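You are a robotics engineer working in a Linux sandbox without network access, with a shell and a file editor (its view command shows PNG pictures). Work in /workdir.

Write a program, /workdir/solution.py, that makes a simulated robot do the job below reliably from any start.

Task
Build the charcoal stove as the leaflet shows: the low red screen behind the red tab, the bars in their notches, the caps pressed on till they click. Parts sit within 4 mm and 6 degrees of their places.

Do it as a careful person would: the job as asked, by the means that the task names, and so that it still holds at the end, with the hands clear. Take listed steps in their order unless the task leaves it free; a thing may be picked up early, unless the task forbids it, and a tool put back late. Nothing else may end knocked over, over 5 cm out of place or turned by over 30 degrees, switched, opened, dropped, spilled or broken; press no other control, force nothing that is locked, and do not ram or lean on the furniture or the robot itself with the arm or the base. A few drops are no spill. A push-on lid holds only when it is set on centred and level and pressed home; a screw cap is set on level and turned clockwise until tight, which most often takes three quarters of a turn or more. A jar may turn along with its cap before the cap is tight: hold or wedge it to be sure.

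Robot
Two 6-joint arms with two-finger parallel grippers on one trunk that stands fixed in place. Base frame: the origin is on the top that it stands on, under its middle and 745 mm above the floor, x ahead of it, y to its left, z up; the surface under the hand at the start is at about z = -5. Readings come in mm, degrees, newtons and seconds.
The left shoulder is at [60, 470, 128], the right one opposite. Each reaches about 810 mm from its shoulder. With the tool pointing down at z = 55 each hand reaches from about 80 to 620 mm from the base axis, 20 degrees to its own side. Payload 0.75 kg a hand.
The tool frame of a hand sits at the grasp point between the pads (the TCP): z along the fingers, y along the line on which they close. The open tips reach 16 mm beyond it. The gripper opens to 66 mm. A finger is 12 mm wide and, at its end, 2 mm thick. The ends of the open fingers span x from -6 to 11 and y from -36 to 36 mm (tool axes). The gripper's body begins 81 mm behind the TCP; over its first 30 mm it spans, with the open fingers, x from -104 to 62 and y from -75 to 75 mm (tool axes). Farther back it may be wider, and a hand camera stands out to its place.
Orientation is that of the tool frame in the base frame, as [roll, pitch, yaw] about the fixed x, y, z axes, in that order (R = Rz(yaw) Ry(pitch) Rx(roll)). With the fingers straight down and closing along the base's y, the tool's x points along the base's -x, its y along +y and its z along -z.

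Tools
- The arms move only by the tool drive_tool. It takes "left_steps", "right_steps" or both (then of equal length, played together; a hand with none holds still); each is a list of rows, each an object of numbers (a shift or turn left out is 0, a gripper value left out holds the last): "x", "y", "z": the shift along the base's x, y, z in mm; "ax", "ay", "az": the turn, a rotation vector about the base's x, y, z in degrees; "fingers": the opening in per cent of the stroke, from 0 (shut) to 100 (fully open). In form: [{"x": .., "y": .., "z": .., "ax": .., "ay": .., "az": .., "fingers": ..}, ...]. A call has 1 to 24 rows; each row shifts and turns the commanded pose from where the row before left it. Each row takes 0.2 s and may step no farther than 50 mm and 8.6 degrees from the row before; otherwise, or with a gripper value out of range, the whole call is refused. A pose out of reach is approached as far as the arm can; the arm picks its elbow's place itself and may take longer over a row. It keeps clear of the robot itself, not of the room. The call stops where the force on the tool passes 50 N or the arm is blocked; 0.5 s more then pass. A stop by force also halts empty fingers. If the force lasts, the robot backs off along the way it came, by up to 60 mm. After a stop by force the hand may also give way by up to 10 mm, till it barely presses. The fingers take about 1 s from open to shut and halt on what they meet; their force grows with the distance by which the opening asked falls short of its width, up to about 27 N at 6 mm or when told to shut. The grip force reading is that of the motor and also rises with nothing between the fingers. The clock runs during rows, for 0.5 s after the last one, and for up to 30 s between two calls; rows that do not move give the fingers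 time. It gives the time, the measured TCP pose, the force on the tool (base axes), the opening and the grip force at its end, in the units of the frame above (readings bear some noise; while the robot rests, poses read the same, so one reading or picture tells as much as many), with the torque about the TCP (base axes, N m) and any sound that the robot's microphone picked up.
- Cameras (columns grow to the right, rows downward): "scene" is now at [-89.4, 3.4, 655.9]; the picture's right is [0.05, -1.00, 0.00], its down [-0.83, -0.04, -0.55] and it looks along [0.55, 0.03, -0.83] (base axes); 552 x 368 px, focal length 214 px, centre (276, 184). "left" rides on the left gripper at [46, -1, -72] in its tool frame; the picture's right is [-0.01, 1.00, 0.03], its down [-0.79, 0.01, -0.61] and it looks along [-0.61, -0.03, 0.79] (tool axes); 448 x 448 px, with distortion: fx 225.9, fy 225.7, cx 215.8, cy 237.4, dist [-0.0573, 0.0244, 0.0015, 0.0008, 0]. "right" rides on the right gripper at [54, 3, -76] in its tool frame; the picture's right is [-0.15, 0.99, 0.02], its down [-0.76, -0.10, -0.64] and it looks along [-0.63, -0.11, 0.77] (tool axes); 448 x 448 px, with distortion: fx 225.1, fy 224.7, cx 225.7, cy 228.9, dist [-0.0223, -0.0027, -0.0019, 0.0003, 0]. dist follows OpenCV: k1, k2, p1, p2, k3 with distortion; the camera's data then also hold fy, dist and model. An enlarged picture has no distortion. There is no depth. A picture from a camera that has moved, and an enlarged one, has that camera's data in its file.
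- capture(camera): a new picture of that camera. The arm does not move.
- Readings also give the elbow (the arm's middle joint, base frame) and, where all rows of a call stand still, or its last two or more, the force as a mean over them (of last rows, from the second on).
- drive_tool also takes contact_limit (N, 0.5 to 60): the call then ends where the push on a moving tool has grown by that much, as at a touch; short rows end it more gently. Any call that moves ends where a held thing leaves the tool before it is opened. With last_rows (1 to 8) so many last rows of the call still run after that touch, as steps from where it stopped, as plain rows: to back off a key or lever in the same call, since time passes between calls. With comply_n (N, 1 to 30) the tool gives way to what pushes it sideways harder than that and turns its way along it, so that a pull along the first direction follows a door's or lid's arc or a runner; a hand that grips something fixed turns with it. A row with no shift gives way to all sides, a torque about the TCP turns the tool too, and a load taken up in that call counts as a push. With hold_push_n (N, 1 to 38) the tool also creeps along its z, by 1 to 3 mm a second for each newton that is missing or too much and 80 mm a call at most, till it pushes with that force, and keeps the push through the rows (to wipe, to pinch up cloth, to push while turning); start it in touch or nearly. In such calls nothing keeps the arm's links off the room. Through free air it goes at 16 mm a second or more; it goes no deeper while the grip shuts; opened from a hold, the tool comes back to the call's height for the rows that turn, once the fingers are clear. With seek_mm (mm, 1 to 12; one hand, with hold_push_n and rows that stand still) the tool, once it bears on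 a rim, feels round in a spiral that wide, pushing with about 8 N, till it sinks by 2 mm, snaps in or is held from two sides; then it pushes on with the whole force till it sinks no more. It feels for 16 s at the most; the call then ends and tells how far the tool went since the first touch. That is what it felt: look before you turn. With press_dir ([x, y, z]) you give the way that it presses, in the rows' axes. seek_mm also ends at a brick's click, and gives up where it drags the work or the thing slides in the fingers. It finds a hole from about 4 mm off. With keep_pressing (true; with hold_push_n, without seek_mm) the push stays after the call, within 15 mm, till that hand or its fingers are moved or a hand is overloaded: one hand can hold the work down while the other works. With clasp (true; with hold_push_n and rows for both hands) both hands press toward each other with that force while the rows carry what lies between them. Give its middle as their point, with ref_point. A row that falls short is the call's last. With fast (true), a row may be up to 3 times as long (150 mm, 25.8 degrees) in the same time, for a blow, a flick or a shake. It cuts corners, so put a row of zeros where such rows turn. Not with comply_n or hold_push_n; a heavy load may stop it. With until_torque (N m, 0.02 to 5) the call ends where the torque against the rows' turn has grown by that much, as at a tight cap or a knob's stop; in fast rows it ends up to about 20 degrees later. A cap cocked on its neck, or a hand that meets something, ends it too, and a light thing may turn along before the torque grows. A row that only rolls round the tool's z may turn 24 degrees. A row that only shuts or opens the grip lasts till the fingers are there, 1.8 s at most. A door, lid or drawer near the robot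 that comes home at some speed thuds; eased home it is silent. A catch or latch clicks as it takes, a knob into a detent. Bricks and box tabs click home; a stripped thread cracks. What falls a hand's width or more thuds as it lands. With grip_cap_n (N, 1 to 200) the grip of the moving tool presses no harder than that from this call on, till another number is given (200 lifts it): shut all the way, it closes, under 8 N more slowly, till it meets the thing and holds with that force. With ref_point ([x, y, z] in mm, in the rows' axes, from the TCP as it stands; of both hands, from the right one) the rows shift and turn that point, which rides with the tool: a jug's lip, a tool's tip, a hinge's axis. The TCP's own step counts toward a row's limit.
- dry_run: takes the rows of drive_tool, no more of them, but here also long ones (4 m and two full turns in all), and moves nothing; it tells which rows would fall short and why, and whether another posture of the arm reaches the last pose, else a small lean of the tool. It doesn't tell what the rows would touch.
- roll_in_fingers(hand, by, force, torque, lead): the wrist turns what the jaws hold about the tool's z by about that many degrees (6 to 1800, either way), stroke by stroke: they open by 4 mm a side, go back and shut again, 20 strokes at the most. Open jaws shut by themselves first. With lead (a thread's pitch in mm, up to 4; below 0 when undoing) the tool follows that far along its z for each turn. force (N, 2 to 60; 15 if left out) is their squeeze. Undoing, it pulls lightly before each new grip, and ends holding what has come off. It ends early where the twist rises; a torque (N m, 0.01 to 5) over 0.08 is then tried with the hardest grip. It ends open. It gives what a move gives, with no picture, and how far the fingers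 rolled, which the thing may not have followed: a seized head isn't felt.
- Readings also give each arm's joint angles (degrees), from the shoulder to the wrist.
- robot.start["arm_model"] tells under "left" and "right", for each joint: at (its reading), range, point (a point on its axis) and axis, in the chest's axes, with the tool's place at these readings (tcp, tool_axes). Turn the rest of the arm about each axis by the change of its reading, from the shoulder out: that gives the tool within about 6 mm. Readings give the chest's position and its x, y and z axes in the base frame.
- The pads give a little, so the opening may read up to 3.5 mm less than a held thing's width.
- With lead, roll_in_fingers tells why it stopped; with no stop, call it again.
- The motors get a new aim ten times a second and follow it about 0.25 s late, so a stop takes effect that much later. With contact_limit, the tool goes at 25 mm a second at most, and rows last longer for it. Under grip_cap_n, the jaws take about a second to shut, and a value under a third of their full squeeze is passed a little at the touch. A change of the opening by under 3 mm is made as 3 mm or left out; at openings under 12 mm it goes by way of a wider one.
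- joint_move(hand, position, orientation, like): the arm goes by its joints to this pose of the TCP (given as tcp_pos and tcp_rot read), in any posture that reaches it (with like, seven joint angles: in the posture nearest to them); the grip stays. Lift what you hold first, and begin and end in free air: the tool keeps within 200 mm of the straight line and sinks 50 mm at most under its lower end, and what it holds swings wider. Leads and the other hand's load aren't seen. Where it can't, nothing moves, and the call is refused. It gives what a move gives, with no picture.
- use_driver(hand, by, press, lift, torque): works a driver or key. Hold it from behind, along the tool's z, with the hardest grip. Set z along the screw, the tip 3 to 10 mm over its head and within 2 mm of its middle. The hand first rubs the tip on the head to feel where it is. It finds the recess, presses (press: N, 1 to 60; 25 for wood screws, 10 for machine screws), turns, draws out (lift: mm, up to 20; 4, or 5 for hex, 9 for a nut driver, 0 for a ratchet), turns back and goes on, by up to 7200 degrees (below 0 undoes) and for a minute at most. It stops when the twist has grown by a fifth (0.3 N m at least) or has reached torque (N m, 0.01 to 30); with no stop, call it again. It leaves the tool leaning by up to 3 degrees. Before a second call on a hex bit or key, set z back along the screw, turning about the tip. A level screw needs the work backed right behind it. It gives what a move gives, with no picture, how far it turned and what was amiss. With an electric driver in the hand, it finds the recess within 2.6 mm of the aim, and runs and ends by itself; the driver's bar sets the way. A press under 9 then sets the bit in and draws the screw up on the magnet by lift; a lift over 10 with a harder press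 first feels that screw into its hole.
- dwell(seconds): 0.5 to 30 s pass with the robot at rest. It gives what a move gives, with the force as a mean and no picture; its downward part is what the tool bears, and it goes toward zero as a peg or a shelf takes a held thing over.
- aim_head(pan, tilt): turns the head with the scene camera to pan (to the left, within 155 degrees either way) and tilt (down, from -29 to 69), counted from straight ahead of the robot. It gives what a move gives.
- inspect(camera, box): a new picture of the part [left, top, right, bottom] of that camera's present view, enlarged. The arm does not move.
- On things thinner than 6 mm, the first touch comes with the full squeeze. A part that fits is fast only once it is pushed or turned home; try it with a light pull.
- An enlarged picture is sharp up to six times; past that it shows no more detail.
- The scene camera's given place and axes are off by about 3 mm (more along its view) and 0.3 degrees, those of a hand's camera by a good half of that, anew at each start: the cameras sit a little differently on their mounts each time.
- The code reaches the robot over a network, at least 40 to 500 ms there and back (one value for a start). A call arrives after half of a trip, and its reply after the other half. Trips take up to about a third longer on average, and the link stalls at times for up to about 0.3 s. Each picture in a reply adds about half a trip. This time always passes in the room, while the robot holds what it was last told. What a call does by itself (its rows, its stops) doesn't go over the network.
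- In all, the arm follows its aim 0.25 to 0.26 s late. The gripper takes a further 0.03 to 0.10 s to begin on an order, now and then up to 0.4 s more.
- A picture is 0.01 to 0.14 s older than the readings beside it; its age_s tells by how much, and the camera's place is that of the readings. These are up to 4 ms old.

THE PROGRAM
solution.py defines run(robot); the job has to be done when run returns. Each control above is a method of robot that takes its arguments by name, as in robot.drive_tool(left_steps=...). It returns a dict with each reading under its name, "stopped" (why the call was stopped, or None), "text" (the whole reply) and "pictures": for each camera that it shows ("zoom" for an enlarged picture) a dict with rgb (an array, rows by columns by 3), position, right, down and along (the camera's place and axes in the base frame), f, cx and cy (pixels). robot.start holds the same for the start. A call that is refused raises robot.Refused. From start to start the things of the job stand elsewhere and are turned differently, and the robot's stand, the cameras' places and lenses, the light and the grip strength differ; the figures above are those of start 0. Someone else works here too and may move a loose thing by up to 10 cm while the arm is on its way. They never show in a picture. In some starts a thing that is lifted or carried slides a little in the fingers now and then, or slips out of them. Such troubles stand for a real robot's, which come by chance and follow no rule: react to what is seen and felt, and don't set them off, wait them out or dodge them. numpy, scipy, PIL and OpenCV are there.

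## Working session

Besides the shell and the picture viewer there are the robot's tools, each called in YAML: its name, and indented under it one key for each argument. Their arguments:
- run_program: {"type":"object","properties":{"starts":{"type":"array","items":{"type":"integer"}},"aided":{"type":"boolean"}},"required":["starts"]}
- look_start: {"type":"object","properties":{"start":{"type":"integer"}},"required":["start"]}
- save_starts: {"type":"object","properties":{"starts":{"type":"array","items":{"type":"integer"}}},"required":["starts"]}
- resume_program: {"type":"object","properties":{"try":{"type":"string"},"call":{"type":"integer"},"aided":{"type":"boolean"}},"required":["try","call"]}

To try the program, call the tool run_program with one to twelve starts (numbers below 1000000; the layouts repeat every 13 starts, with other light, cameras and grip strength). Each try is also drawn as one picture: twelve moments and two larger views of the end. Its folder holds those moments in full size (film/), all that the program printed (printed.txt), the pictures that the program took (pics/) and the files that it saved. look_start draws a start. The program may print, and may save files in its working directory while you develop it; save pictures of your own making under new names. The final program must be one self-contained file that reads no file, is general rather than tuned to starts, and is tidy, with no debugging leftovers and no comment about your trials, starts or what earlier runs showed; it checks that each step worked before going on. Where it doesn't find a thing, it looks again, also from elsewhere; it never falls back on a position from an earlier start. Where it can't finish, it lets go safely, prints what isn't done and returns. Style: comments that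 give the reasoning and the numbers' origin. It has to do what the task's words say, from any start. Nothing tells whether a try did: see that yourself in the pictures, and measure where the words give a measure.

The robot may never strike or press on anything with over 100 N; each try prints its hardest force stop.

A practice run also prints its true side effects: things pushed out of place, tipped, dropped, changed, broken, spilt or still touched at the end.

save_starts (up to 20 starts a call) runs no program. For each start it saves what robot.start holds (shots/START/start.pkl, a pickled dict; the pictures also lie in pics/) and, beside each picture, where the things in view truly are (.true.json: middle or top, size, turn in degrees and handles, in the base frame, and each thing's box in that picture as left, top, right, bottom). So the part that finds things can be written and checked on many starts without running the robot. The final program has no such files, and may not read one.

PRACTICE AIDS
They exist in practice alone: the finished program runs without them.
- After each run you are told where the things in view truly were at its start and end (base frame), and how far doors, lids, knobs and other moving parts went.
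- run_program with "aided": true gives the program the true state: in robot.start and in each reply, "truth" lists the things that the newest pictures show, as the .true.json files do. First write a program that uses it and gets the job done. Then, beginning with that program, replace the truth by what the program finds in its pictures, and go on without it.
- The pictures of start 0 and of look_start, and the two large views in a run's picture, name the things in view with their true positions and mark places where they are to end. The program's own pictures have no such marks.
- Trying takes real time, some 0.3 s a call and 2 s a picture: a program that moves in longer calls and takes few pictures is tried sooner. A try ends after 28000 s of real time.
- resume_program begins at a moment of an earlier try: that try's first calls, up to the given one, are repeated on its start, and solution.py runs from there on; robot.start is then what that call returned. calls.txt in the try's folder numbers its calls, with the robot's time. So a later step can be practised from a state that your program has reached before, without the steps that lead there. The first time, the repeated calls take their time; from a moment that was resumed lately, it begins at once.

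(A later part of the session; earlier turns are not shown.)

```bash
cd /workdir && cat src/h_shop.py
```

```text
# ----------------------------------------------------------------------------
# The workshop: what is where
# ----------------------------------------------------------------------------
KIT = {GRATE: 2, POST: 4, TALL_SCREEN: 1, NOTCHED_SCREEN: 2, LOW_SCREEN: 1, BAR: 3, CAP: 4}


def around(point, reach):
    return np.array([point - reach, point + reach])


class Workshop:
    def __init__(self, robot):
        self.belief = Belief()
        self.arms = [Arm(robot, side, self.belief) for side in ("left", "right")]
        self.sight = Sight(robot, self.belief, self.arms)
        self.table = self.belief.reset(Thing(None, flat_pose(0, 0, -5)), [0, 0, 5, 0, 0, 0])
        self.base = self.overview = None
        self.seats, self.strays, self.backdrops = [], set(), {}

    @property
    def k(self):
        return self.sight.k

    def room(self, arm, without=None):
        return Room(self.sight, self.table, arm, without)

    def parts(self, *shapes):
        return [thing for thing in self.sight.things if thing.shape in shapes]

    # ---- getting about

    def park(self, arm):
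        if abs(arm.q - arm.parked).max() > 5:
            arm.follow(self.room(arm).route(arm.parked))
            arm.fingers(STROKE)
            self.belief.loosen(arm.slop, 6 * arm.SLOP)  # the arm is calibrated for working postures, not for this one

    def travel(self, arm, T):
        for other in self.arms:
            if other is not arm:
                self.park(other)
        goal = arm.solve(T)
        if goal is None:
            raise Trouble(f"the {arm.side} hand cannot reach that far")
        arm.follow(self.room(arm).route(goal))

    def vantages(self, arm, point):
        """Readings, in random order, at which the hand's camera looks at the point from free air; near ones come first."""
        room, random = self.room(arm), self.sight.random
        sight_line = turn(Y * -17) @ Z  # the middle of what the fingers never hide
        for distance in np.r_[random.uniform(220, 330, 400), random.uniform(330, 500, 400)]:
            R = turn(np.r_[random.normal(0, 22, 2), 0]) @ turn(Z * random.uniform(-180, 180)) @ DOWN
            q = arm.solve(pose(point - R @ (arm.camera.value[:3, 3] + sight_line * distance), R), spare=10)
            if q is not None and q[0] < 85 and arm.outreach(q) < 590 and (R @ sight_line)[2] < -0.65 and room.margins(q).min() > 28:
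                yield q

    # ---- getting to know the room

    def survey(self):
        """Wide views, from the head first and then from the resting hands."""
        for arm in self.arms:
            self.park(arm)
        self.overview = self.sight.survey(self.sight.head, np.vstack([spots([x], [-450, 720], [z]) for x, z in ((-20, 0), (650, 150))]))
        yield self.overview
        for arm in self.arms:
            yield self.sight.survey(arm.camera, spots([80, 520], [-250, 330], [0, 150]))

    def find_kit(self, view):
        """Look for everything where it waits in a kit that is laid out."""
        sight, belief, find = self.sight, self.belief, Finder(self.sight, view, self.table).find
        self.base = find([BASE], flat_pose(0, 0, PLATE_TOP), scales=(0.93, 1.0, 1.07))
        if not self.base:
            return False
        belief.loosen(self.base, np.multiply([6, 6, 0.3, 0, 0, 0.3], 1 if view is self.overview else 6))
        k = self.k
        find(LEAFLETS, pose(R=turn(Y * 30)), around(self.base.pose[:3, 3] + 200 * X, [80, 200, 0]), range(-24, 25, 2), least=0.4)
        board = find([BOARD], pose(), yaws=range(-60, 60, 2), least=0.35)
        if board:
            for y in HOLDERS:
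                post = belief.reset(Thing(POST, board.value @ flat_pose(0, y * k, BOARD_TOP * k), self.table), [2.5, 2.5, 0.3, 0.3, 0.3, 3])
                if sight.fit([view], [post], 0.35, only=[post]):
                    sight.things.append(post)
            for shape, x, z, reach in ((CAP, -100, BOARD_TOP, [100, 150, 0]), (BAR, -190, RAIL_TOP, 85)):
                for _ in range(KIT[shape]):
                    find([shape], flat_pose(0, 0, z * k), around(apply(board.pose, x * k * X), reach))
        racked = flat_pose(0, 0, RACK_FLOOR * k)
        low = find([LOW_SCREEN], racked)
        for shape in (NOTCHED_SCREEN, NOTCHED_SCREEN, TALL_SCREEN) if low else ():  # they stand side by side
            find([shape], racked, around(low.pose[:3, 3], 150), yaw_of(low.pose) + np.arange(-6, 7, 2), least=0.4)
        for _ in range(KIT[GRATE]):
            find([GRATE], pose())
        return True

    def calibrate(self, arm, marks):
        """Look at known things, each time from where the arm's pose is least sure."""

        def doubt(q):
            levers = arm.levers(q)
            i = np.concatenate([self.belief.index[unknown] for unknown in levers])
            v, w = np.hsplit(np.vstack(list(levers.values())), 2)
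            lever = np.c_[v + np.cross(w, arm.pose_at(q)[:3, 3]), 300 * w]
            return np.trace(lever.T @ self.belief.cov[np.ix_(i, i)] @ lever)

        choices = [(tuple(q), mark) for mark in marks for q in itertools.islice(self.vantages(arm, mark.pose[:3, 3]), 25)]
        seen = 0
        for _ in range(min(16, len(choices))):
            # The base comes first and often: its many edges are matched even while the arm is degrees off.
            q, mark = max(choices, key=lambda c: (c[1] is self.base or seen in (2, 4, 5), doubt(np.array(c[0]))))
            choices.remove((q, mark))
            with contextlib.suppress(Trouble):
                self.travel(arm, arm.pose_at(np.array(q)))
                seen += self.sight.fit([self.sight.look(arm.camera, self.sight.outline(mark), 40)], marks, 0.6) > 0
            log("calib", arm.side, np.round(q), arm.offsets.value, self.k, self.table.pose[2, 3], self.base.pose[:3, 3])  #DBG
            if seen == 8:
                break
        if seen < 4:
            raise Trouble(f"the {arm.side} hand's camera does not recognise the kit")

    def refit(self, thing, only=None):
        """Match a thing afresh in the overview, so that its pose hangs together with that camera's errors."""
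        self.belief.reset(thing, [0, 0, 0, 2.5 if thing.shape in SCREENS else 0.05, 0.05, 0])
        self.belief.loosen(thing, [9, 9, 0.2, 0, 0, 1.5], about=pose(R=thing.pose[:3, :3].T))
        self.sight.fit([self.overview], [thing], 0.35, only)

    def prepare(self):
        if not any(self.find_kit(view) for _ in range(2) for view in self.survey()):
            raise Trouble("the stove's base is not found")
        marks = self.parts(BASE, GRATE, BAR)
        for mark in marks[1:]:
            self.refit(mark)
        self.sight.fit([self.sight.look(self.sight.head, self.sight.outline(self.base), 2)], [self.base])
        for arm in self.arms:
            self.calibrate(arm, marks)
        for thing in self.sight.things:  # the head camera is now known better, and with it all that it saw
            if thing not in marks:
                self.refit(thing, only=[thing])
        self.lay_out_seats()

    def lay_out_seats(self):
        """The parts' places on the base, in the leaflet's order."""
        sides = {"back": (1, 0), "left": (0, 1), "right": (0, -1), "front": (-1, 0)}
        posts = {f"{a} {b}": PITCH * np.add(sides[a], sides[b]) for a in ("back", "front") for b in ("left", "right")}
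        drop = POST_TOP - SOCKET_TOP
        places = (
            [(side, GRATE, (0, TRAY_MIDDLE * sides[side][1], 0), 0, TRAY_TOP) for side in ("right", "left")]
            + [(corner, POST, (*p, 0), 0, SOCKET_TOP) for corner, p in posts.items()]
            + [(side, shape, (*np.multiply(sides[side], PITCH), SOCKET_TOP), 90 * sides[side][0], drop) for side, shape in (
                ("back", TALL_SCREEN), ("right", NOTCHED_SCREEN), ("left", NOTCHED_SCREEN), ("front", LOW_SCREEN))]
            + [(row, BAR, (x, 0, SOCKET_TOP + TALL - NOTCH_DEPTH), 90, NOTCH_DEPTH)
               for row, x in zip(("back", "middle", "front"), NOTCHES)]
            + [(corner, CAP, (*p, POST_TOP), 0, PIN_TOP - POST_TOP) for corner, p in posts.items()])
        self.seats = [Place(f"{where} {shape.name}", shape, flat_pose(*np.multiply(p, self.k), yaw), self.base, entry * self.k)
                      for where, shape, p, yaw, entry in places]

    # ---- keeping track

    def seated_pose(self, T, place):
        """Of the poses that a part's symmetry allows at a place, the nearest to T."""
        spin = yaw_of(inv(place.pose) @ T)
        return place.pose @ flat_pose(0, 0, 0, spin - wrap(spin, 360 / place.shape.symmetry))

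    def misfit(self, part, place):
        """How far each corner of the part is from where the place has it; at half height, where sight errs least."""
        waist = corners(part.shape.bounds).reshape(4, 2, 3).mean(1) * self.k
        return apply(part.pose, waist) - apply(self.seated_pose(part.pose, place), waist)

    def sits(self, part, seat):
        """Once all the way down, a part is held true by its guides; beside them it would be a centimetre off.

        Only a bar is free along its length: the task allows 4 mm, of which 1 is left for
        the error of sight. A screen's ends are hidden in the grooves, which fix it that way.
        """
        misfit = self.misfit(part, seat) @ seat.pose[:3, :3]
        along = 3 if part.shape is BAR else 20 if part.shape in SCREENS else 6.5
        return (abs(misfit) < [along, 6.5, 6.5]).all() and misfit[:, 2].mean() < 3 and angle(part.pose[:3, 2], Z) < 15

    def snap(self, part, seat):
        """The guides tell a seated part's pose better than sight does."""
        T = self.seated_pose(part.pose, seat)
        along = offset(T, part.pose)[0] * (part.shape is BAR)
        part.value, part.parent, seat.part = inv(self.base.pose) @ T @ pose(along * X), self.base, part
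        self.belief.reset(part, [0.5, 0.5, 0.3, 0.25, 0.25, 0.5])
        for pin in self.seats:  # a post may lean in its socket, and takes its cap's seat along
            if part.shape is POST and pin.name == seat.name.replace(POST.name, CAP.name):
                pin.value, pin.parent = pose(POST_TOP * self.k * Z), part

    def settle(self, part):
        """A part that seems to lie flat on the table does so exactly."""
        middle = pose(part.shape.bounds.mean(0) * self.k)
        T = part.pose @ middle
        if part.shape is BAR:  # it lies on one of its four like sides; its roll hardly shows
            roll = np.arctan2(T[2, 1], T[2, 2]) / DEG
            T = T @ pose(R=turn(X * (wrap(roll, 90) * (abs(wrap(roll, 90)) > 22) - roll)))
        level = pose(T[:3, 3], T[:3, :3] @ turn(np.cross(T[2, :3].round(), T[2, :3]) / DEG)) @ inv(middle)
        height = apply(level, part.shape.skin * self.k)[:, 2].min() - self.table.pose[2, 3]
        lies = abs(T[2, :3]).max() > np.cos(3 * DEG) and abs(height) < 3.5
        part.value, part.parent = inv(self.table.pose) @ (shifted(level, -height * Z) if lies else T @ inv(middle)), self.table
        self.belief.reset(part, 0.5)

    def neighbours(self, place):
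        """The filled seats whose parts guide a part into this place or lie over it."""
        way = apply(place.pose, place.shape.skin * self.k)
        return [seat for seat in self.seats if seat.part and seat is not place
                and box_distance(seat.shape.bulk * self.k, apply(inv(seat.pose), way)).min() < 4]

    def shut_in(self, seat):
        """Whether later parts are in the way, so that pulling at this one would take the stove apart."""
        return any(self.seats.index(other) > self.seats.index(seat) for other in self.neighbours(seat))

    def recognise(self, views, part):
        """Whether the part is still about where it was. Its pose is changed only if another matches clearly better."""
        hits, total = self.sight.tally(views, [part])
        if total < 100:  # hidden
            return True
        saved = self.belief.save()
        self.belief.unsettle(part)
        moved = self.sight.fit(views, [part], max(0.75, hits / total + 0.12), only=[part])
        if moved:
            self.settle(part)
        else:
            self.belief.restore(saved)
        log("stock", part.shape.name, part.pose[:3, 3], round(total), hits / total, moved, vs_truth(self, part))  #DBG
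        return moved or hits > 0.45 * total

    def hunt(self, views, area, hints, backdrops):
        """Search for the missing parts, also at the hints' poses and in the seats. Tells whether any are missing still."""
        for shape, count in KIT.items():
            poses = [hint.pose for hint in hints + self.seats if hint.shape is shape]
            while len(self.parts(shape)) < count:
                T = Hunt(self.sight, views, self.table, shape, backdrops).find(area, poses)
                if T is None:
                    break
                part = Thing(shape, T)
                self.settle(part)
                self.sight.things.append(part)
                self.strays.add(part)
                log("hunted", part.shape.name, part.pose[:3, 3], part.pose[:3, 2], vs_truth(self, part))  #DBG
        return len(self.parts(*KIT)) < sum(KIT.values())

    def take_stock(self, origin=None):
        """See where all the parts are now, and which seats are filled.

        The part that was to be taken from the origin is sought afresh: shifted by
        a rung or by its own width, a part still matches its old pose fairly well.
        """
        sight, views = self.sight, list(self.survey())
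        sight.fit(views, [self.base] + [seat.part for seat in self.seats if seat.part], 0.3)
        debug_stock(self, views, origin and origin.part)  #DBG
        lost = [origin.part, origin] if origin else []
        lost += [part for part in self.parts(*KIT) if part not in lost and not self.recognise(views, part)]
        sight.things = [thing for thing in sight.things if thing not in lost]
        spot = (lost + [self.base])[0].pose[:3, 3] * [1, 1, 0]
        missing = all(self.hunt(views, area, lost, backdrops)
                      for backdrops in (self.backdrops, {}) for area in (around(spot, 180), WORKTOP))
        if not missing and not self.backdrops:
            self.backdrops = {view.camera: sight.backdrop(view, self.parts(*KIT)) for view in views}
        # What is inside or behind something shows only to a hand that comes over it, and so does a toppled cap's hole.
        toppled = [cap for cap in self.parts(CAP) if angle(cap.pose[:3, 2], Z) > 20]
        sight.things = [thing for thing in sight.things if thing not in toppled]
        lost, missing = lost + toppled, missing or bool(toppled)
        for point, arm in itertools.product([cap.pose[:3, 3] for cap in toppled] + [spot, self.base.pose[:3, 3]], self.arms):
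            q = next(self.vantages(arm, point), None) if missing else None
            if q is not None:
                self.travel(arm, arm.pose_at(q))
                views = [self.overview, sight.look(arm.camera, corners(around(point, 180)))]
                missing = self.hunt(views, around(point, 180), lost, {sight.head: self.backdrops.get(sight.head)})
        for seat in self.seats:
            seat.part = None
            for part in self.parts(seat.shape):
                if self.sits(part, seat):
                    self.snap(part, seat)
```

```bash
cd /workdir && cat src/i_build.py
```

```text
# ----------------------------------------------------------------------------
# Building
# ----------------------------------------------------------------------------
LEAN = [0, 0, 0, 0.6, 0.6, 0]  # the doubt in a seated post's pose; its socket lets it lean by 2 degrees at most


class Builder(Workshop):
    def __init__(self, robot):
        super().__init__(robot)
        self.mishaps = collections.Counter()  # by arm and grasp
        self.clicked = set()  # the seats of the caps that were heard to click
        self.presses = collections.Counter()  # by seat

    def vacant(self):
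        """The seats that are still to be filled, and can be."""
        return [seat for seat in self.seats if not (seat.part or seat in self.clicked or self.shut_in(seat))]

    def unclicked(self):
        return [seat for seat in self.seats if seat.shape is CAP and seat.part and seat not in self.clicked]

    # ---- choosing part, hand and grasp

    def way_stations(self, shape):
        """Places where a part can be left for another hand or grasp."""
        if shape in SCREENS:  # a screen stands only in grooves
            return [Place("way station", shape, seat.value, self.base, seat.entry) for seat in self.vacant() if seat.shape in SCREENS
                    and all(norm((part.pose - seat.pose)[:2, 3]) > 30 for part in self.parts(*SCREENS))]
        room, view, stations = self.room(self.arms[0]), self.overview, []

        def drawback(p):  # both hands reach best in front of the robot, and the table should look bare
            patch = view.pixels(apply(self.table.pose, p + spots(range(-30, 31, 6), range(-30, 31, 6), [0])))
            return norm((p - 150 * X) * [1, 2, 0]) - 300 * view.at(view.masks["plain"], patch).mean()

        grid = sorted(spots(range(90, 420, 30), range(-150, 151, 30), [0]), key=drawback)
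        for rest in shape.rests:
            upright = rest[2, 2] > 0.5
            for yaw in np.arange(0, 360 / (shape.symmetry if upright else 1), 45):
                R = turn(Z * yaw) @ rest
                points = shape.skin * self.k @ R.T
                chosen = []
                for p in np.array(grid) - Z * points[:, 2].min():
                    if (len(chosen) < (3 if upright else 1) and all(norm(p - other) > 55 for other in chosen)
                            and room.gap(apply(self.table.pose, p + points)) > 30):
                        chosen.append(p)
                stations += [Place("way station", shape, pose(p, R), self.table, 0.0) for p in chosen]
        return stations

    def depth_of(self, part):
        """How far the part has to rise to be free of what is round it."""
        room, points = self.room(self.arms[0], part), apply(part.pose, part.shape.skin * self.k)
        least = 16 if part.shape is POST or part.shape in SCREENS else 0  # holders and rack
        return max([least] + [h + 2 for h in range(0, 130, 2) if room.gap(points + Z * h) < 1])

    def plan(self, seat):
        """The next move toward filling the seat. What has strayed is taken first, before it gets in the way."""
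        loose = [part for part in self.parts(seat.shape) if all(other.part is not part for other in self.seats)]
        stations = self.way_stations(seat.shape)
        for stray in [part for part in loose if part in self.strays] + [None]:
            parts = [stray] if stray else [part for part in loose if part not in self.strays]
            starts = [Place("old place", part.shape, part.value, part.parent, self.depth_of(part), part) for part in parts]
            planner = Planner(seat.shape, self.arms, lambda arm, part: self.room(arm, part or stray), self.mishaps)
            move = starts and planner.first_move(starts, stations, seat)
            if move:
                log("plan", seat.name, "->", move.end.name, move.arm.side, move.start.pose[:3, 3].round(), move.start.entry, move.end_hold.grasp.point, move.end_hold.grasp.tilt, move.cost)  #DBG
                return move
        raise Trouble(f"no {seat.shape.name} is {'within reach' if loose else 'found'}")

    # ---- picking up

    def pick(self, arm, place, hold):
        sight, belief, part, width = self.sight, self.belief, place.part, hold.grasp.width * self.k
        self.travel(arm, part.pose @ hold.back)
        if arm.opening < STROKE - 5:
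            arm.fingers(STROKE)
        belief.loosen(part, [2, 2, 0.3, 2 if part.shape in SCREENS else 0.2, 0.2, 4 if part.shape is POST else 1])
        before = part.pose  #DBG
        if not sight.fit([sight.look(arm.camera, sight.outline(part), 15)], [part], 0.6 if part in self.strays else 0.7):
            raise Trouble(f"the {part.shape.name} is not where it was")
        log("seen", offset(before, part.pose).round(1), vs_truth(self, part))  #DBG
        arm.fingers(width + hold.grasp.slack)
        grip, way = part.pose @ hold.tool, unit((part.pose @ (hold.back - hold.tool))[:3, 3])
        arm.straight(part.pose @ hold.back, shifted(grip, 20 * way))
        arm.approach(grip, 12 * way, 1.8, tries=3)
        if arm.miss(grip) > 5:
            raise Trouble(f"the fingers do not get round the {part.shape.name}")
        arm.fingers(0)
        log("grip", arm.opening, width, arm.reading[arm.side + "_grasp_force"], offset(grip, arm.pose))  #DBG
        if not width - 4.5 < arm.opening < width + 2.5:
            raise Trouble(f"the fingers missed the {part.shape.name}")
        # The pads centre the part and square it with themselves.
        d = offset(grip, arm.pose) * [1, 0, 1, 0, 1, 0]
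        place.value, part.value, part.parent, arm.load, arm.sound = part.value, inv(nudged(hold.tool, d)), arm, part, None
        belief.reset(part, [1.5, 1.2, 1.5, 1, 2, 1], about=inv(part.value) @ pose(10 * Z))
        if part.shape is BAR:
            self.drag_out(arm)

    def drag_out(self, arm):
        """A bar that has slid under the plate or a screen is dragged out by the shortest clear way."""
        bar, room = arm.load, self.room(arm)
        spine = apply(bar.pose, spots(range(-115, 116), [0], [12]) * self.k)
        stove = [self.base] + [seat.part for seat in self.seats if seat.part]

        def gap(shift):
            q = arm.solve(shifted(arm.pose, shift))
            return -np.inf if q is None else min(0, *room.gaps(q, arm.opening))

        ways = [flat_pose(0, 0, 0, yaw_of(bar.pose) + yaw)[:3, 0] for yaw in (0, 90, 180, 270)]
        for distance in range(0, 240, 10):
            ways = [way for way in ways if gap(way * distance) >= gap(0) - 3]
            for way in ways:
                if not any(blocked(t.shape.boxes * self.k, apply(inv(t.pose), spine + way * distance), 1e5 * Z, 0).any() for t in stove):
                    if distance:
                        arm.straight(shifted(arm.pose, way * (distance + 8)), step=8, touching=True)
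                    return
        raise Trouble("a bar is caught under the stove")

    # ---- putting in

    def above(self, arm, place, hold, height):
        """The tool's pose with its load so high over the place, turned as the hold has it."""
        held = arm.load.value
        return shifted(self.seated_pose(place.pose @ hold.tool @ held, place) @ inv(held), Z * height)

    def eye_up(self, arm, place):
        """See how the load sits in the fingers, and how the hand stands to the stove. Returns the corners' heights."""
        sight, belief, part = self.sight, self.belief, arm.load
        views = sight.close_ups(part, place)
        was = part.value  #DBG
        guides = [seat.part for seat in self.neighbours(place)]
        if place.parent in guides:
            belief.loosen(place.parent, LEAN)
        sight.fit(views, [self.base] + guides, 0.55)
        # Between the pads a part can slide two ways and pivot. Most edges of a long part
        # still match after a slide along it, so a middling match is tried with more doubt.
        before, best, after = belief.save(), 0.4, None
        for doubt in (1, 3, 7):
            belief.loosen(part, [3 * doubt, 0.2, 3 * doubt, 0.3, 4 * min(doubt, 3), 0.3], about=inv(part.value) @ pose(10 * Z))
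            if quality := sight.fit(views, [part], best + 0.05):
                best, after = quality, belief.save()
            belief.restore(before)
            if best > 0.87:
                break
        if not after:
            raise Trouble(f"the {part.shape.name} is not seen in the hand")
        belief.restore(after)
        log("inhand", offset(inv(was), inv(part.value)).round(1), round(best, 2), "misfit", self.misfit(part, place)[[0, 3]].ravel(), vs_truth(self, part))  #DBG
        return self.misfit(part, place)[:, 2]

    def enter(self, arm, place, hold):
        """Bring the load over the place and thread it into what guides it."""
        above = functools.partial(self.above, arm, place, hold)
        arm.straight(shifted(arm.pose, Z * (self.depth_of(arm.load) + 16)), step=8, touching=True)
        self.travel(arm, above(place.entry + 20))
        self.eye_up(arm, place)
        if not place.entry:
            return
        for attempt in range(7):
            aside = turn(Z * 72 * attempt) @ X * (1.2 if attempt > 1 else 0)  # after two misses, feel round
            arm.approach(shifted(above(place.entry + 8), aside), 12 * Z, 1.8)
            arm.straight(shifted(above(max(place.entry - 11, -1)), aside), step=3, touching=True)
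            if arm.sound or self.eye_up(arm, place).max() < max(place.entry - 6.5, 4):  # past the chamfers
                return
            arm.straight(shifted(arm.pose, 12 * Z), above(place.entry + 20), step=6)
        raise Trouble(f"the {arm.load.shape.name} does not go in")

    def bear_down(self, arm, forces, done):
        """Press ever harder till it is done, then ease off."""
        for newtons in forces:
            if done() or norm(arm.reading[arm.side + "_force"]) > 40:  # the robot breaks off at 50 N
                break
            arm.press(newtons)
        if newtons > forces[0]:
            arm.press(forces[0] / 2)

    def lower(self, arm, place, hold):
        """Let the load down its guides, stage by stage so that it is straightened before it wedges."""
        part, above = arm.load, functools.partial(self.above, arm, place, hold)

        def height():
            return self.misfit(part, place)[:, 2].mean()

        for _ in range(8):
            if height() < 18:
                break
            aim = max(height() - 28, 8)
            arm.straight(above(aim), step=5, touching=True)
            if self.eye_up(arm, place).mean() > aim + 7:
                arm.straight(above(height() + 2), step=5, touching=True)
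        else:
            raise Trouble(f"the {part.shape.name} is wedged")
        arm.straight(above(-1), step=4, touching=True)
        self.bear_down(arm, (4, 8), lambda: height() < 1.2)

    def thumb(self, seat):
        """Press a cap home. The arm is softest sideways, so the fingertips stand astride the dome that way."""
        cap, astride = seat.part, 14.0

        def tool(arm, tilt, spin):
            x, y, _ = cap.pose[:3, 3] - arm.shoulder
            R = turn(Z * (np.arctan2(y, x) / DEG + spin)) @ DOWN @ turn(Y * tilt)
            corner = TIP * Z - np.clip(40 * R[2, 0], -5, 5) * X  # of tilted fingers, the lowest one
            return pose(apply(cap.pose, Z * 15 * self.k) - R @ corner, R)

        def cost(way):
            (arm, tilt, spin), T = way, tool(*way)
            room = self.room(arm, cap)
            posture = max(strain(arm, P) + room.risk(P, astride) for P in (T, shifted(T, 25 * Z)))
            return posture + (tilt / 20) ** 2 + (spin / 40) ** 2 + self.mishaps[way]

        self.presses[seat] += 1
        way = min(itertools.product(self.arms, range(-48, 13, 12), range(-90, 91, 30)), key=cost)
        arm = way[0]
        log("thumb", arm.side, way[1:], cost(way))  #DBG
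        if cost(way) == np.inf:
            raise Trouble(f"the {seat.name} is out of reach")
        self.travel(arm, shifted(tool(*way), 25 * Z))
        self.belief.loosen(cap, [1, 1, 0.5, 0, 0, 0])
        self.sight.fit(self.sight.close_ups(cap), [cap])
        arm.fingers(astride)
        arm.approach(shifted(tool(*way), 10 * Z), 12 * Z, 2)
        arm.sound = None
        arm.straight(tool(*way), step=4, touching=True)
        touch = arm.pose
        forces = range(8, 25 if seat in self.clicked else 65, 5)  # one that clicked as it was set on is only made sure of
        self.bear_down(arm, forces, lambda: arm.sound or (abs(arm.pose - touch)[:3, 3] > [8, 8, 4]).any())  # or it slips off
        arm.straight(shifted(arm.pose, 25 * Z))
        self.note_sound(arm, seat)
        self.mishaps[way] += 3 * (seat not in self.clicked)

    def note_sound(self, arm, seat):
        """A cap clicks as it goes home, and pops if it is pulled loose again."""
        if arm.sound == "pop":
            self.clicked.discard(seat)
        elif arm.sound:
            self.clicked.add(seat)

    def let_go(self, arm, hold):
        """Open the fingers and draw them back the way they came."""
        part, arm.load = arm.load, None
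        if part:
            part.value, part.parent = inv(self.table.pose) @ part.pose, self.table
            self.belief.reset(part, 1)
        arm.fingers(hold.grasp.width * self.k + hold.grasp.slack)
        arm.straight(arm.pose @ inv(hold.tool) @ hold.back)

    def put(self, arm, place, hold):
        part = arm.load
        self.enter(arm, place, hold)
        with contextlib.suppress(Trouble):  # what wedges slides home once it is let go; pulling would lift the posts
            self.lower(arm, place, hold)
        self.let_go(arm, hold)
        part.value, part.parent = inv(place.parent.pose) @ self.seated_pose(part.pose, place), place.parent
        self.belief.unsettle(part)
        seen = self.sight.fit(self.sight.close_ups(part), [part])
        log("placed", seen, self.misfit(part, place)[[0, 3]].ravel(), arm.sound, vs_truth(self, part))  #DBG
        self.note_sound(arm, place)
        if seen and place.parent is self.table:
            self.settle(part)
        elif seen and self.sits(part, place) or place in self.clicked:
            self.snap(part, place)
        else:
            raise Trouble(f"the {part.shape.name} does not sit right")

    def set_down(self, arm):
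        """The last resort: lower the load onto whatever is under it."""
        room, T = self.room(arm), arm.pose
        while (q := arm.solve(shifted(T, -3 * Z))) is not None and min(room.gaps(q, arm.opening)) > 0:
            T = shifted(T, -3 * Z)
        arm.straight(T, step=5, touching=True)

    # ---- the whole job

    def carry_out(self, move):
        """Make a move. However it ends, the hand is empty afterwards."""
        arm, grasp = move.arm, move.end_hold.grasp
        try:
            self.pick(arm, move.start, move.start_hold)
            held = arm.opening
            for _ in range(2):
                try:
                    return self.put(arm, move.end, move.end_hold)
                except Trouble as trouble:
                    if not arm.load or arm.opening < 0.7 * held:
                        raise
                    print("Trying again:", trouble)
                    self.mishaps[arm, grasp] += 1
            self.put(arm, move.start, move.start_hold)
            raise Trouble(f"the {move.end.shape.name} had to be put back")
        except Trouble:
            self.mishaps[arm, grasp] += 0.5
            if arm.load and arm.opening > 1:
                with contextlib.suppress(Trouble):
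                    self.set_down(arm)
            self.let_go(arm, move.start_hold)
            raise

    def build(self):
        """Fill the seats in their order. Stock is taken at first, after every setback, and at the end."""
        origin, setbacks = None, collections.Counter()
        for _ in range(25):
            try:
                self.take_stock(origin)
                unpressed = [seat for seat in self.unclicked() if self.presses[seat] < 4]
                if not unpressed + self.vacant():
                    return
                for seat in unpressed + self.vacant():
                    for _ in range(6):  # way stations and second tries included
                        if not seat.part:
                            move = self.plan(seat)
                            origin = move.start
                            self.carry_out(move)
                            origin = None
                    if not seat.part:
                        raise Trouble(f"the {seat.name} does not get to its seat")
                    if seat.shape is CAP:
                        self.thumb(seat)
            except Trouble as trouble:
                setbacks[str(trouble), len(self.vacant())] += 1
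                if max(setbacks.values()) == 4:  # the same trouble at the same step
                    raise
                print("Setback:", trouble)

    def undone(self):
        if not self.seats:
            return ["the whole stove"]
        return [seat.name for seat in self.seats if not seat.part] + [f"{seat.name} (no click heard)" for seat in self.unclicked()]


def run(robot):
    robot = Spy(robot)  #DBG
    builder = Builder(robot)
    try:
        builder.prepare()
        checkpoint(builder, "prep")  #DBG
        builder.build()
    except (Trouble, robot.Refused) as trouble:
        print("Giving up:", trouble)
    for arm in builder.arms:
        with contextlib.suppress(Trouble, robot.Refused):
            builder.park(arm)
    undone = builder.undone()
    print("Not done: " + ", ".join(undone) if undone else "The stove is built.")
```

```bash
cd /workdir && cat src/c_belief.py src/e_vision.py
```

```text
# ----------------------------------------------------------------------------
# What is not known exactly: one Kalman filter holds the cameras' and joints'
# errors, the kit's scale and the pose of every part
# ----------------------------------------------------------------------------
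class Unknown:
    """A vector or a pose under estimation."""

    def __init__(self, value):
        self.value = np.array(value, float)
        self.size = 6 if self.value.ndim == 2 else len(self.value)

    def move(self, d):
        self.value = nudged(self.value, d) if self.value.ndim == 2 else self.value + d


class Thing(Unknown):
    """A part. Its value is its pose in its parent: the base, a hand, or None for the room."""

    def __init__(self, shape, T, parent=None):
        super().__init__(T)
        self.shape, self.parent = shape, parent

    @property
    def pose(self):
        return self.parent.pose @ self.value if self.parent else self.value

    def levers(self):
        """How the pose follows each unknown that it hangs on."""
        return {**(self.parent.levers() if self.parent else {}), self: twists(self.pose)}


class Belief:
    def __init__(self):
        self.index, self.cov = {}, np.zeros((0, 0))

    def reset(self, item, sd, about=None):
        """Forget what was learnt of the item; it is now known to within sd."""
        if item not in self.index:
            self.index[item] = len(self.cov) + np.arange(item.size)
            self.cov = np.pad(self.cov, (0, item.size))
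        self.fade(item, 0.0)
        self.loosen(item, sd, about)
        return item

    def fade(self, item, share):
        i = self.index[item]
        self.cov[i] *= share
        self.cov[:, i] *= share

    def loosen(self, item, sd, about=None):
        """Add doubt. For a pose, about is the frame on it whose shifts and turns sd means."""
        root = np.diag(np.broadcast_to(sd, item.size).astype(float))
        if about is not None:
            root = root @ twists(about) / [1, 1, 1, DEG, DEG, DEG]
        self.cov[np.ix_(self.index[item], self.index[item])] += root.T @ root

    def unsettle(self, part):
        """Allow for a small shift, which is hardest to notice along the part's length."""
        size = part.shape.bounds[1] - part.shape.bounds[0]
        self.loosen(part, np.r_[2 + size / 35, 2, 2, 2], about=pose(part.shape.bounds.mean(0)))

    def modes(self, items):
        """Columns: changes of the whole state, of unit likelihood, that span the doubt in items."""
        i = np.concatenate([self.index[item] for item in items])
        size, axes = np.linalg.eigh(self.cov[np.ix_(i, i)])
        keep = size > 1e-10
        return self.cov[:, i] @ axes[:, keep] / np.sqrt(size[keep])

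    def move(self, d):
        for item, i in self.index.items():
            item.move(d[i])

    def save(self):
        return self.cov.copy(), dict(self.index), [item.value for item in self.index]

    def restore(self, saved):
        self.cov, self.index = saved[0].copy(), dict(saved[1])
        for item, value in zip(self.index, saved[2]):
            item.value = value


# ----------------------------------------------------------------------------
# Sight: the models' edges are matched with the pictures' edges
# ----------------------------------------------------------------------------
DIRECTIONS = 12  # edge directions that the coarse search tells apart
# The kit's colours: hue, its tolerance, and the least strength.
HUES = {"red": (4, 17, 0.33), "gold": (50, 14, 0.36), "brown": (30, 18, 0.16), "green": (125, 40, 0.06), "blue": (-148, 32, 0.1)}


def direction_of(normals):
    return np.round(np.arctan2(normals[..., 1], normals[..., 0]) / np.pi * DIRECTIONS).astype(int) % DIRECTIONS


def distances_from(masks):
    """For each mask, every pixel's distance from it, as bytes that count quarter pixels."""
    return np.array([np.uint8(4 * cv2.distanceTransform(np.uint8(~mask), cv2.DIST_L2, 3).clip(0, 63)) for mask in masks])


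class View:
    """A picture without distortion. It is valid as long as its camera has not moved."""

    def __init__(self, rgb, f, centre, camera, arms):
        self.rgb, self.f, self.centre, self.camera = rgb, f, np.array(centre) - 0.5, camera
        self.size = np.array(rgb.shape[1::-1])
        self.log = np.log(rgb.astype(np.float32) + 25)  # contrast counts alike in light and shade
        hidden, self.hulls = np.zeros(rgb.shape[:2], np.uint8), []
        for arm in arms:
            solids = arm.solids()
            for solid in solids[:4] if camera is arm.camera else solids:  # its own camera sees the fingers only
                local = apply(inv(camera.pose), solid)
                self.hulls.append(ConvexHull(local).equations)
                if local[:, 2].min() > 1:
                    cv2.fillConvexPoly(hidden, cv2.convexHull(self.pixels(solid).clip(-2e4, 2e4).astype(np.int32)), 1)
        self.free = cv2.dilate(hidden, np.ones((9, 9)), borderValue=1) == 0  # away from the arms and the picture's rim

    def pixels(self, points):
        c = apply(inv(self.camera.pose), points)
        return self.centre + self.f * c[..., :2] / np.maximum(c[..., 2:], 1)

    def on_level(self, pixels, z):
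        """Where the rays through these pixels meet the level z."""
        C = self.camera.pose
        rays = np.c_[(pixels - self.centre) / self.f, np.ones(len(pixels))] @ C[:3, :3].T
        return C[:3, 3] + rays * (z - C[2, 3]) / np.minimum(rays[:, 2:], -1e-3)

    def at(self, image, pixels):
        i = (pixels + 0.5).astype(int).clip(0, self.size - 1)
        return image[i[..., 1], i[..., 0]]

    def shows(self, pixels):
        return self.at(self.free, pixels)

    def sees(self, points):
        """Which points are in the picture and not behind an arm."""
        pixels = self.pixels(points)
        seen = ((pixels > 3) & (pixels < self.size - 4)).all(1)
        i = np.flatnonzero(seen & ~self.at(self.free, pixels))
        local = apply(inv(self.camera.pose), points[i])
        for faces in self.hulls if len(i) else ():
            seen[i] &= ~behind(faces, local, 0 * X, 1.5)
        return seen

    def distances(self):
        """For each direction, the distances from the edges that run across it."""
        a = b = 0
        for channel in cv2.split(cv2.GaussianBlur(self.log, (0, 0), 0.9)):
            gx, gy = cv2.Sobel(channel, -1, 1, 0) / 8, cv2.Sobel(channel, -1, 0, 1) / 8
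            a, b = a + gx * gx - gy * gy, b + 2 * gx * gy
        a, b = (cv2.GaussianBlur(m / 3, (0, 0), 0.8) for m in (a, b))
        power, doubled = np.hypot(a, b), np.arctan2(b, a)
        rows, columns = np.indices(power.shape, np.float32, sparse=True)
        gx, gy = np.cos(doubled / 2), np.sin(doubled / 2)
        crest = power > max(6 * np.percentile(power, 40), 0.008 ** 2)  # well above the grain
        for s in (-1, 1):
            crest &= power >= 0.95 * cv2.remap(power, columns + s * gx, rows + s * gy, cv2.INTER_LINEAR)
        return distances_from(crest & (np.cos(doubled - 2 * np.pi * k / DIRECTIONS) > 0.85) for k in range(DIRECTIONS))

    def edge_distance(self, pixels, normals):
        """Pixels from each place to the nearest edge that runs across its normal."""
        i = (pixels + 0.5).astype(int).clip(0, self.size - 1)
        return self.distances[direction_of(normals), i[..., 1], i[..., 0]] / np.float32(4)

    def masks(self):
        """For each of the kit's colours, where it shows."""
        tint = cv2.GaussianBlur(self.log, (0, 0), 1.2)
        light = tint.mean(2)
        tint -= light[..., None]
        # The table is grey and fills most of the middle: it gives white balance and exposure.
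        middle = self.pixels(spots(range(0, 500, 10), range(-300, 500, 10), [0]))
        middle = middle[self.shows(middle)]
        tint -= np.median(self.at(tint, middle), 0)
        light -= np.percentile(self.at(light, middle), 70)
        r, g, b = np.moveaxis(tint, 2, 0)
        hue, strength = np.arctan2(3 ** 0.5 * (g - b), 2 * r - g - b) / DEG, np.sqrt(r * r + g * g + b * b)
        masks = {name: (abs(wrap(hue - centre)) < width) & (strength > least) for name, (centre, width, least) in HUES.items()}
        return dict(masks, plain=strength < 0.17, dark=(strength < 0.2) & (light < -0.3),
                    light=(strength < 0.2) & (light > -0.4), any=self.free)

    def edges_across(self, pixels, normals, reach):
        """Along each normal: the offsets of the edges there, and their strengths from 0 to 1."""
        steps = np.arange(-reach - 1, reach + 1.1, 0.5)
        line = pixels[:, None] + steps[:, None] * normals[:, None]
        tangents = (normals[:, ::-1] * [1, -1])[:, None]
        profile = np.mean([cv2.remap(self.log, (line + a * tangents).astype(np.float32), None, cv2.INTER_CUBIC,
                                     borderMode=cv2.BORDER_REPLICATE) for a in (-2.1, -0.7, 0.7, 2.1)], axis=0)
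        slope = np.sqrt(((profile[:, 2:] - profile[:, :-2]) ** 2).mean(2))
        left, middle, right = slope[:, :-2], slope[:, 1:-1], slope[:, 2:]
        # A crest beside a much stronger one is only the camera's sharpening.
        crest = (middle > left) & (middle >= right) & (middle > 0.4 * ndimage.maximum_filter1d(middle, 9, axis=1))
        offsets = steps[2:-2] + np.where(crest, 0.25 * (left - right) / np.minimum(left - 2 * middle + right, -1e-9), 0)
        return offsets, np.where(crest, middle ** 3 / (middle ** 3 + 0.045 ** 3), 0)


class Trace:
    """The edge points of one thing that one view should show, and how they follow the unknowns."""

    def __init__(self, sight, view, thing, most=700):
        self.view, self.thing, self.sight = view, thing, sight
        shape, T, k = thing.shape, thing.pose, sight.k
        eye = view.camera.pose[:3, 3]
        i = shape.facing(apply(inv(T), eye) / k)
        i = i[view.sees(apply(T, shape.points[i] * k))]
        share = min(1.0, 1.5 * most / max(len(i), 1))
        i = i[:round(len(i) * share)]
        for other in sight.things + ([] if thing in sight.things else [thing]):
            to_other = inv(other.pose)
            points, local_eye = apply(to_other @ T, shape.points[i] * k) / k, apply(to_other, eye) / k
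            hidden = blocked(other.shape.bounds[None], points, local_eye, 1.0)
            hidden[hidden] = blocked(other.shape.boxes, points[hidden], local_eye, -0.05 if other is thing else 0.2)
            i = i[~hidden]
        self.points = apply(T, shape.points[i] * k)
        self.pixels = view.pixels(self.points)
        step = view.pixels(self.points + shape.tangents[i] @ T[:3, :3].T) - self.pixels
        self.normals = unit(step)[:, ::-1] * [1, -1]
        self.lengths = np.linalg.norm(step, axis=1) * EDGE_STEP / share  # pixels of edge that a point stands for
        self.zoom = view.f / np.linalg.norm(self.points - eye, axis=1)  # pixels per mm

    def rates(self, modes):
        """Pixel shifts per mode: points x 2 x modes."""
        index, C = self.sight.belief.index, self.view.camera.pose
        twist = (sum(lever.T @ modes[index[u]] for u, lever in self.thing.levers().items())
                 - sum(lever.T @ modes[index[u]] for u, lever in self.view.camera.levers().items()))
        c = apply(inv(C), self.points)
        A = (C[:3, :2].T - (c[:, :2] / c[:, 2:])[:, :, None] * C[:3, 2]) * (self.view.f / c[:, 2])[:, None, None]
        rates = np.concatenate([A, np.cross(self.points[:, None], A)], axis=2) @ twist
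        growth = (self.points - self.thing.pose[:3, 3]) / self.sight.k
        return rates + (A @ growth[:, :, None]) * modes[index[self.sight.scale]]


class Sight:
    """Takes pictures and corrects the belief by them."""

    def __init__(self, robot, belief, arms):
        self.robot, self.belief, self.arms, self.things = robot, belief, arms, []
        self.scale = belief.reset(Unknown([1.0]), 0.05)
        robot.aim_head(pan=12, tilt=58)  # from here it sees all that the arms can reach
        picture = robot.capture(camera="scene")["pictures"]["scene"]
        self.head = belief.reset(Thing(None, camera_pose(picture)), [3, 3, 6, 0.3, 0.3, 0.3])
        self.names = {self.head: "scene", **{arm.camera: arm.side for arm in arms}}
        self.random = np.random.default_rng(0)

    @property
    def k(self):
        return self.scale.value[0]

    def outline(self, thing):
        return apply(thing.pose, corners(thing.shape.bounds) * self.k)

    def raw_pixels(self, camera, points):
        """Where points lie in the camera's whole picture, and that picture's size."""
        lens = self.robot.start["pictures"][self.names[camera]]
        c = apply(inv(camera.pose), points)
        return [lens["cx"], lens["cy"]] + lens["f"] * c[:, :2] / np.maximum(c[:, 2:], 1), np.array(lens["rgb"].shape[1::-1])

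    def enlarge(self, camera, low, high):
        picture = self.robot.inspect(camera=self.names[camera], box=[int(v) for v in (*low, *high)])["pictures"]["zoom"]
        return View(picture["rgb"], picture["f"], (picture["cx"], picture["cy"]), camera, self.arms)

    def look(self, camera, points, margin=8):
        """An enlarged picture of these points; beyond six times it would show no more."""
        pixels, size = self.raw_pixels(camera, points)
        low, high = (pixels.min(0) - margin).clip(0, size), (pixels.max(0) + margin).clip(0, size)
        half = size / 2 * np.clip(((high - low) / size).max(), 1 / 6, 1)
        middle = ((low + high) / 2).clip(half, size - half)
        return self.enlarge(camera, middle - half, middle + half)

    def close_ups(self, *things):
        points = np.vstack([self.outline(thing) for thing in things])
        return [self.look(camera, points, 10) for camera in self.names]

    def traces(self, views, things, most=700):
        traces = [Trace(self, view, thing, most) for view in views for thing in things]
        return [t for t in traces if len(t.points) >= 5]

    def other_edges(self, view, things, backdrop=None):
        """The view's edges, without those of these things and of a backdrop."""
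        marks = [(direction_of(t.normals), t.pixels) for t in self.traces([view], things, 9999)]
        marks += [(backdrop[0], view.pixels(backdrop[1]))] if backdrop else []
        edges = view.distances == 0
        for (directions, pixels), beside in itertools.product(marks, spots(range(-2, 3), range(-2, 3), [0])[:, :2]):
            if norm(beside) <= 2:
                columns, rows = (pixels + beside + 0.5).astype(int).clip(0, view.size - 1).T
                edges[directions, rows, columns] = False
        return edges

    def backdrop(self, view, parts):
        """The edges that will stay when the parts are gone, as directions and rough places in the room."""
        directions, rows, columns = np.nonzero(self.other_edges(view, parts))
        return directions, view.on_level(np.c_[columns, rows], 20)

    def tally(self, views, things):
        """Lengths in pixels: of the things' edges that the views show in their places, and of all that they should."""
        hits = total = 0.0
        for t in self.traces(views, things):
            offsets, strengths = t.view.edges_across(t.pixels, t.normals, 4)
            near = abs(offsets) < np.clip(0.4 * t.zoom, 1.1, 2.5)[:, None]
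            aligned = t.view.edge_distance(t.pixels, t.normals) < 3.5
            hits += t.lengths @ (((strengths * near).max(1) > 0.2) & aligned)
            total += t.lengths.sum()
        return hits, total

    def match(self, views, things):
        hits, total = self.tally(views, things)
        return hits / max(total, 60.0)  # a few pixels of edge prove nothing

    def search(self, traces, modes):
        """The likeliest of many guesses drawn from the belief, refined by drawing round the best."""
        rates = [t.rates(modes) for t in traces]
        flat = np.concatenate(rates).reshape(-1, modes.shape[1])
        _, doubt, axes = np.linalg.svd(flat / np.sqrt(len(flat) / 2), full_matrices=False)
        axes, doubt = axes[doubt > 0.4], doubt[doubt > 0.4]  # in pixels
        if norm(doubt) < 1.5:
            return np.zeros(modes.shape[1])
        rates = [(r @ axes.T).astype(np.float32) for r in rates]
        total = sum(np.sqrt(t.lengths).sum() for t in traces)
        guesses = self.random.normal(size=(3000, len(doubt))) * self.random.uniform(0.2, 1.6, (3000, 1))
        for width in np.geomspace(max(norm(doubt) / 4, 1.6), 1.2, 3 + int(np.log2(norm(doubt)))):
            score = -0.003 * (guesses ** 2).sum(1)
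            for t, r in zip(traces, rates):
                d = t.view.edge_distance(t.pixels.astype(np.float32) + np.tensordot(guesses.astype(np.float32), r, (1, 2)), t.normals)
                score += 1 / (1 + (d / width) ** 2) @ np.sqrt(t.lengths) / total
            best = guesses[np.argsort(-score)[:40]]
            scatter = self.random.normal(size=(1200, len(doubt))) * self.random.uniform(0.2, 1.2, (1200, 1))
            guesses = np.vstack([best, np.repeat(best, 30, 0) + scatter * np.minimum(width / doubt, 0.6)])
        return best[0] @ axes

    def fit(self, views, things, least=0.45, only=None):
        """Correct the belief so that the things' edges meet the views'.

        Returns the share of edges that then match. Below least, or where it
        would take an unlikely change, the belief stays as it was and 0 is returned.
        """
        belief, saved = self.belief, self.belief.save()
        unknowns = {u: None for item in things + [v.camera for v in views] for u in item.levers()}
        modes = belief.modes(only or [self.scale, *unknowns])
        traces = self.traces(views, things, 60 + 200 // (len(views) * len(things)))
        if not traces:
            return 0.0
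        z = self.search(traces, modes)
        belief.move(modes @ z)
        for reach, widths in ((6, (2.0, 1.4)), (4, (1.4, 1.0)), (3, (0.8, 0.7))):
            traces = self.traces(views, things)
            if not traces:
                belief.restore(saved)
                return 0.0
            J = np.concatenate([np.einsum("na,nam->nm", t.normals, t.rates(modes)) for t in traces])
            offsets, strengths = map(np.concatenate, zip(*[t.view.edges_across(t.pixels, t.normals, reach) for t in traces]))
            # Errors run along an edge: 25 pixels of it count as one measurement,
            # good to half a pixel plus the 0.15 mm by which bevels shift it.
            trust = np.concatenate([np.minimum(t.lengths / 25, 1) / (0.25 + (0.15 * t.zoom) ** 2) for t in traces])
            step = np.zeros(len(z))
            for width in np.repeat(widths, 3):
                pull = strengths * np.exp(-0.5 * ((offsets - (J @ step)[:, None]) / width) ** 2)
                total = pull.sum(1) + 1e-9
                weighted = J.T * (trust * total / (total + 0.2))
                information = weighted @ J + np.eye(len(z))
                step = np.linalg.solve(information, weighted @ ((pull * offsets).sum(1) / total) - z)
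            z = z + step
            belief.move(modes @ step)
        quality = self.match(views, things)
        if quality < least or z @ z > 60:
            debug_fit(self, views, things, quality, z, False)  #DBG
            belief.restore(saved)
            return 0.0
        belief.cov -= modes @ (np.eye(len(z)) - np.linalg.inv(information)) @ modes.T
        debug_fit(self, views, things, quality, z, True)  #DBG
        return quality

    def survey(self, camera, points):
        """The camera's picture, enlarged piece by piece over these points to about a pixel per mm of table."""
        pixels, size = self.raw_pixels(camera, points)
        whole = self.enlarge(camera, (0, 0), size)
        zoom = camera.pose[2, 3] / whole.f
        canvas = cv2.warpAffine(whole.rgb, np.array([[zoom, 0, 0], [0, zoom, 0]]), tuple((size * zoom).astype(int)),
                                flags=cv2.INTER_CUBIC, borderMode=cv2.BORDER_REPLICATE)
        plain = canvas.astype(np.float32)
        low, high, tile = pixels.min(0).clip(0, size), pixels.max(0).clip(0, size), size / zoom
        low = np.minimum(low, size - tile)
        starts = [np.linspace(a, max(a, b - t), int((b - a) / (t - 3)) + 1) for a, b, t in zip(low, high, tile)]
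        for start in itertools.product(*starts):
            piece = self.enlarge(camera, start, start + tile)
            s = zoom * whole.f / piece.f
            M = np.c_[s * np.eye(2), zoom * whole.centre - s * piece.centre]
            rgb = cv2.warpAffine(piece.rgb, M, canvas.shape[1::-1], flags=cv2.INTER_CUBIC, borderMode=cv2.BORDER_REPLICATE)
            inside = cv2.warpAffine(np.ones(piece.free.shape, np.uint8), M, canvas.shape[1::-1], flags=cv2.INTER_NEAREST) > 0
            gain = np.median((plain[inside] + 1) / (rgb[inside] + 1.0), axis=0)  # each piece has its own exposure
            canvas[inside] = (rgb[inside] * gain).clip(0, 255)
        return View(canvas, zoom * whole.f, zoom * whole.centre + 0.5, camera, self.arms)
```

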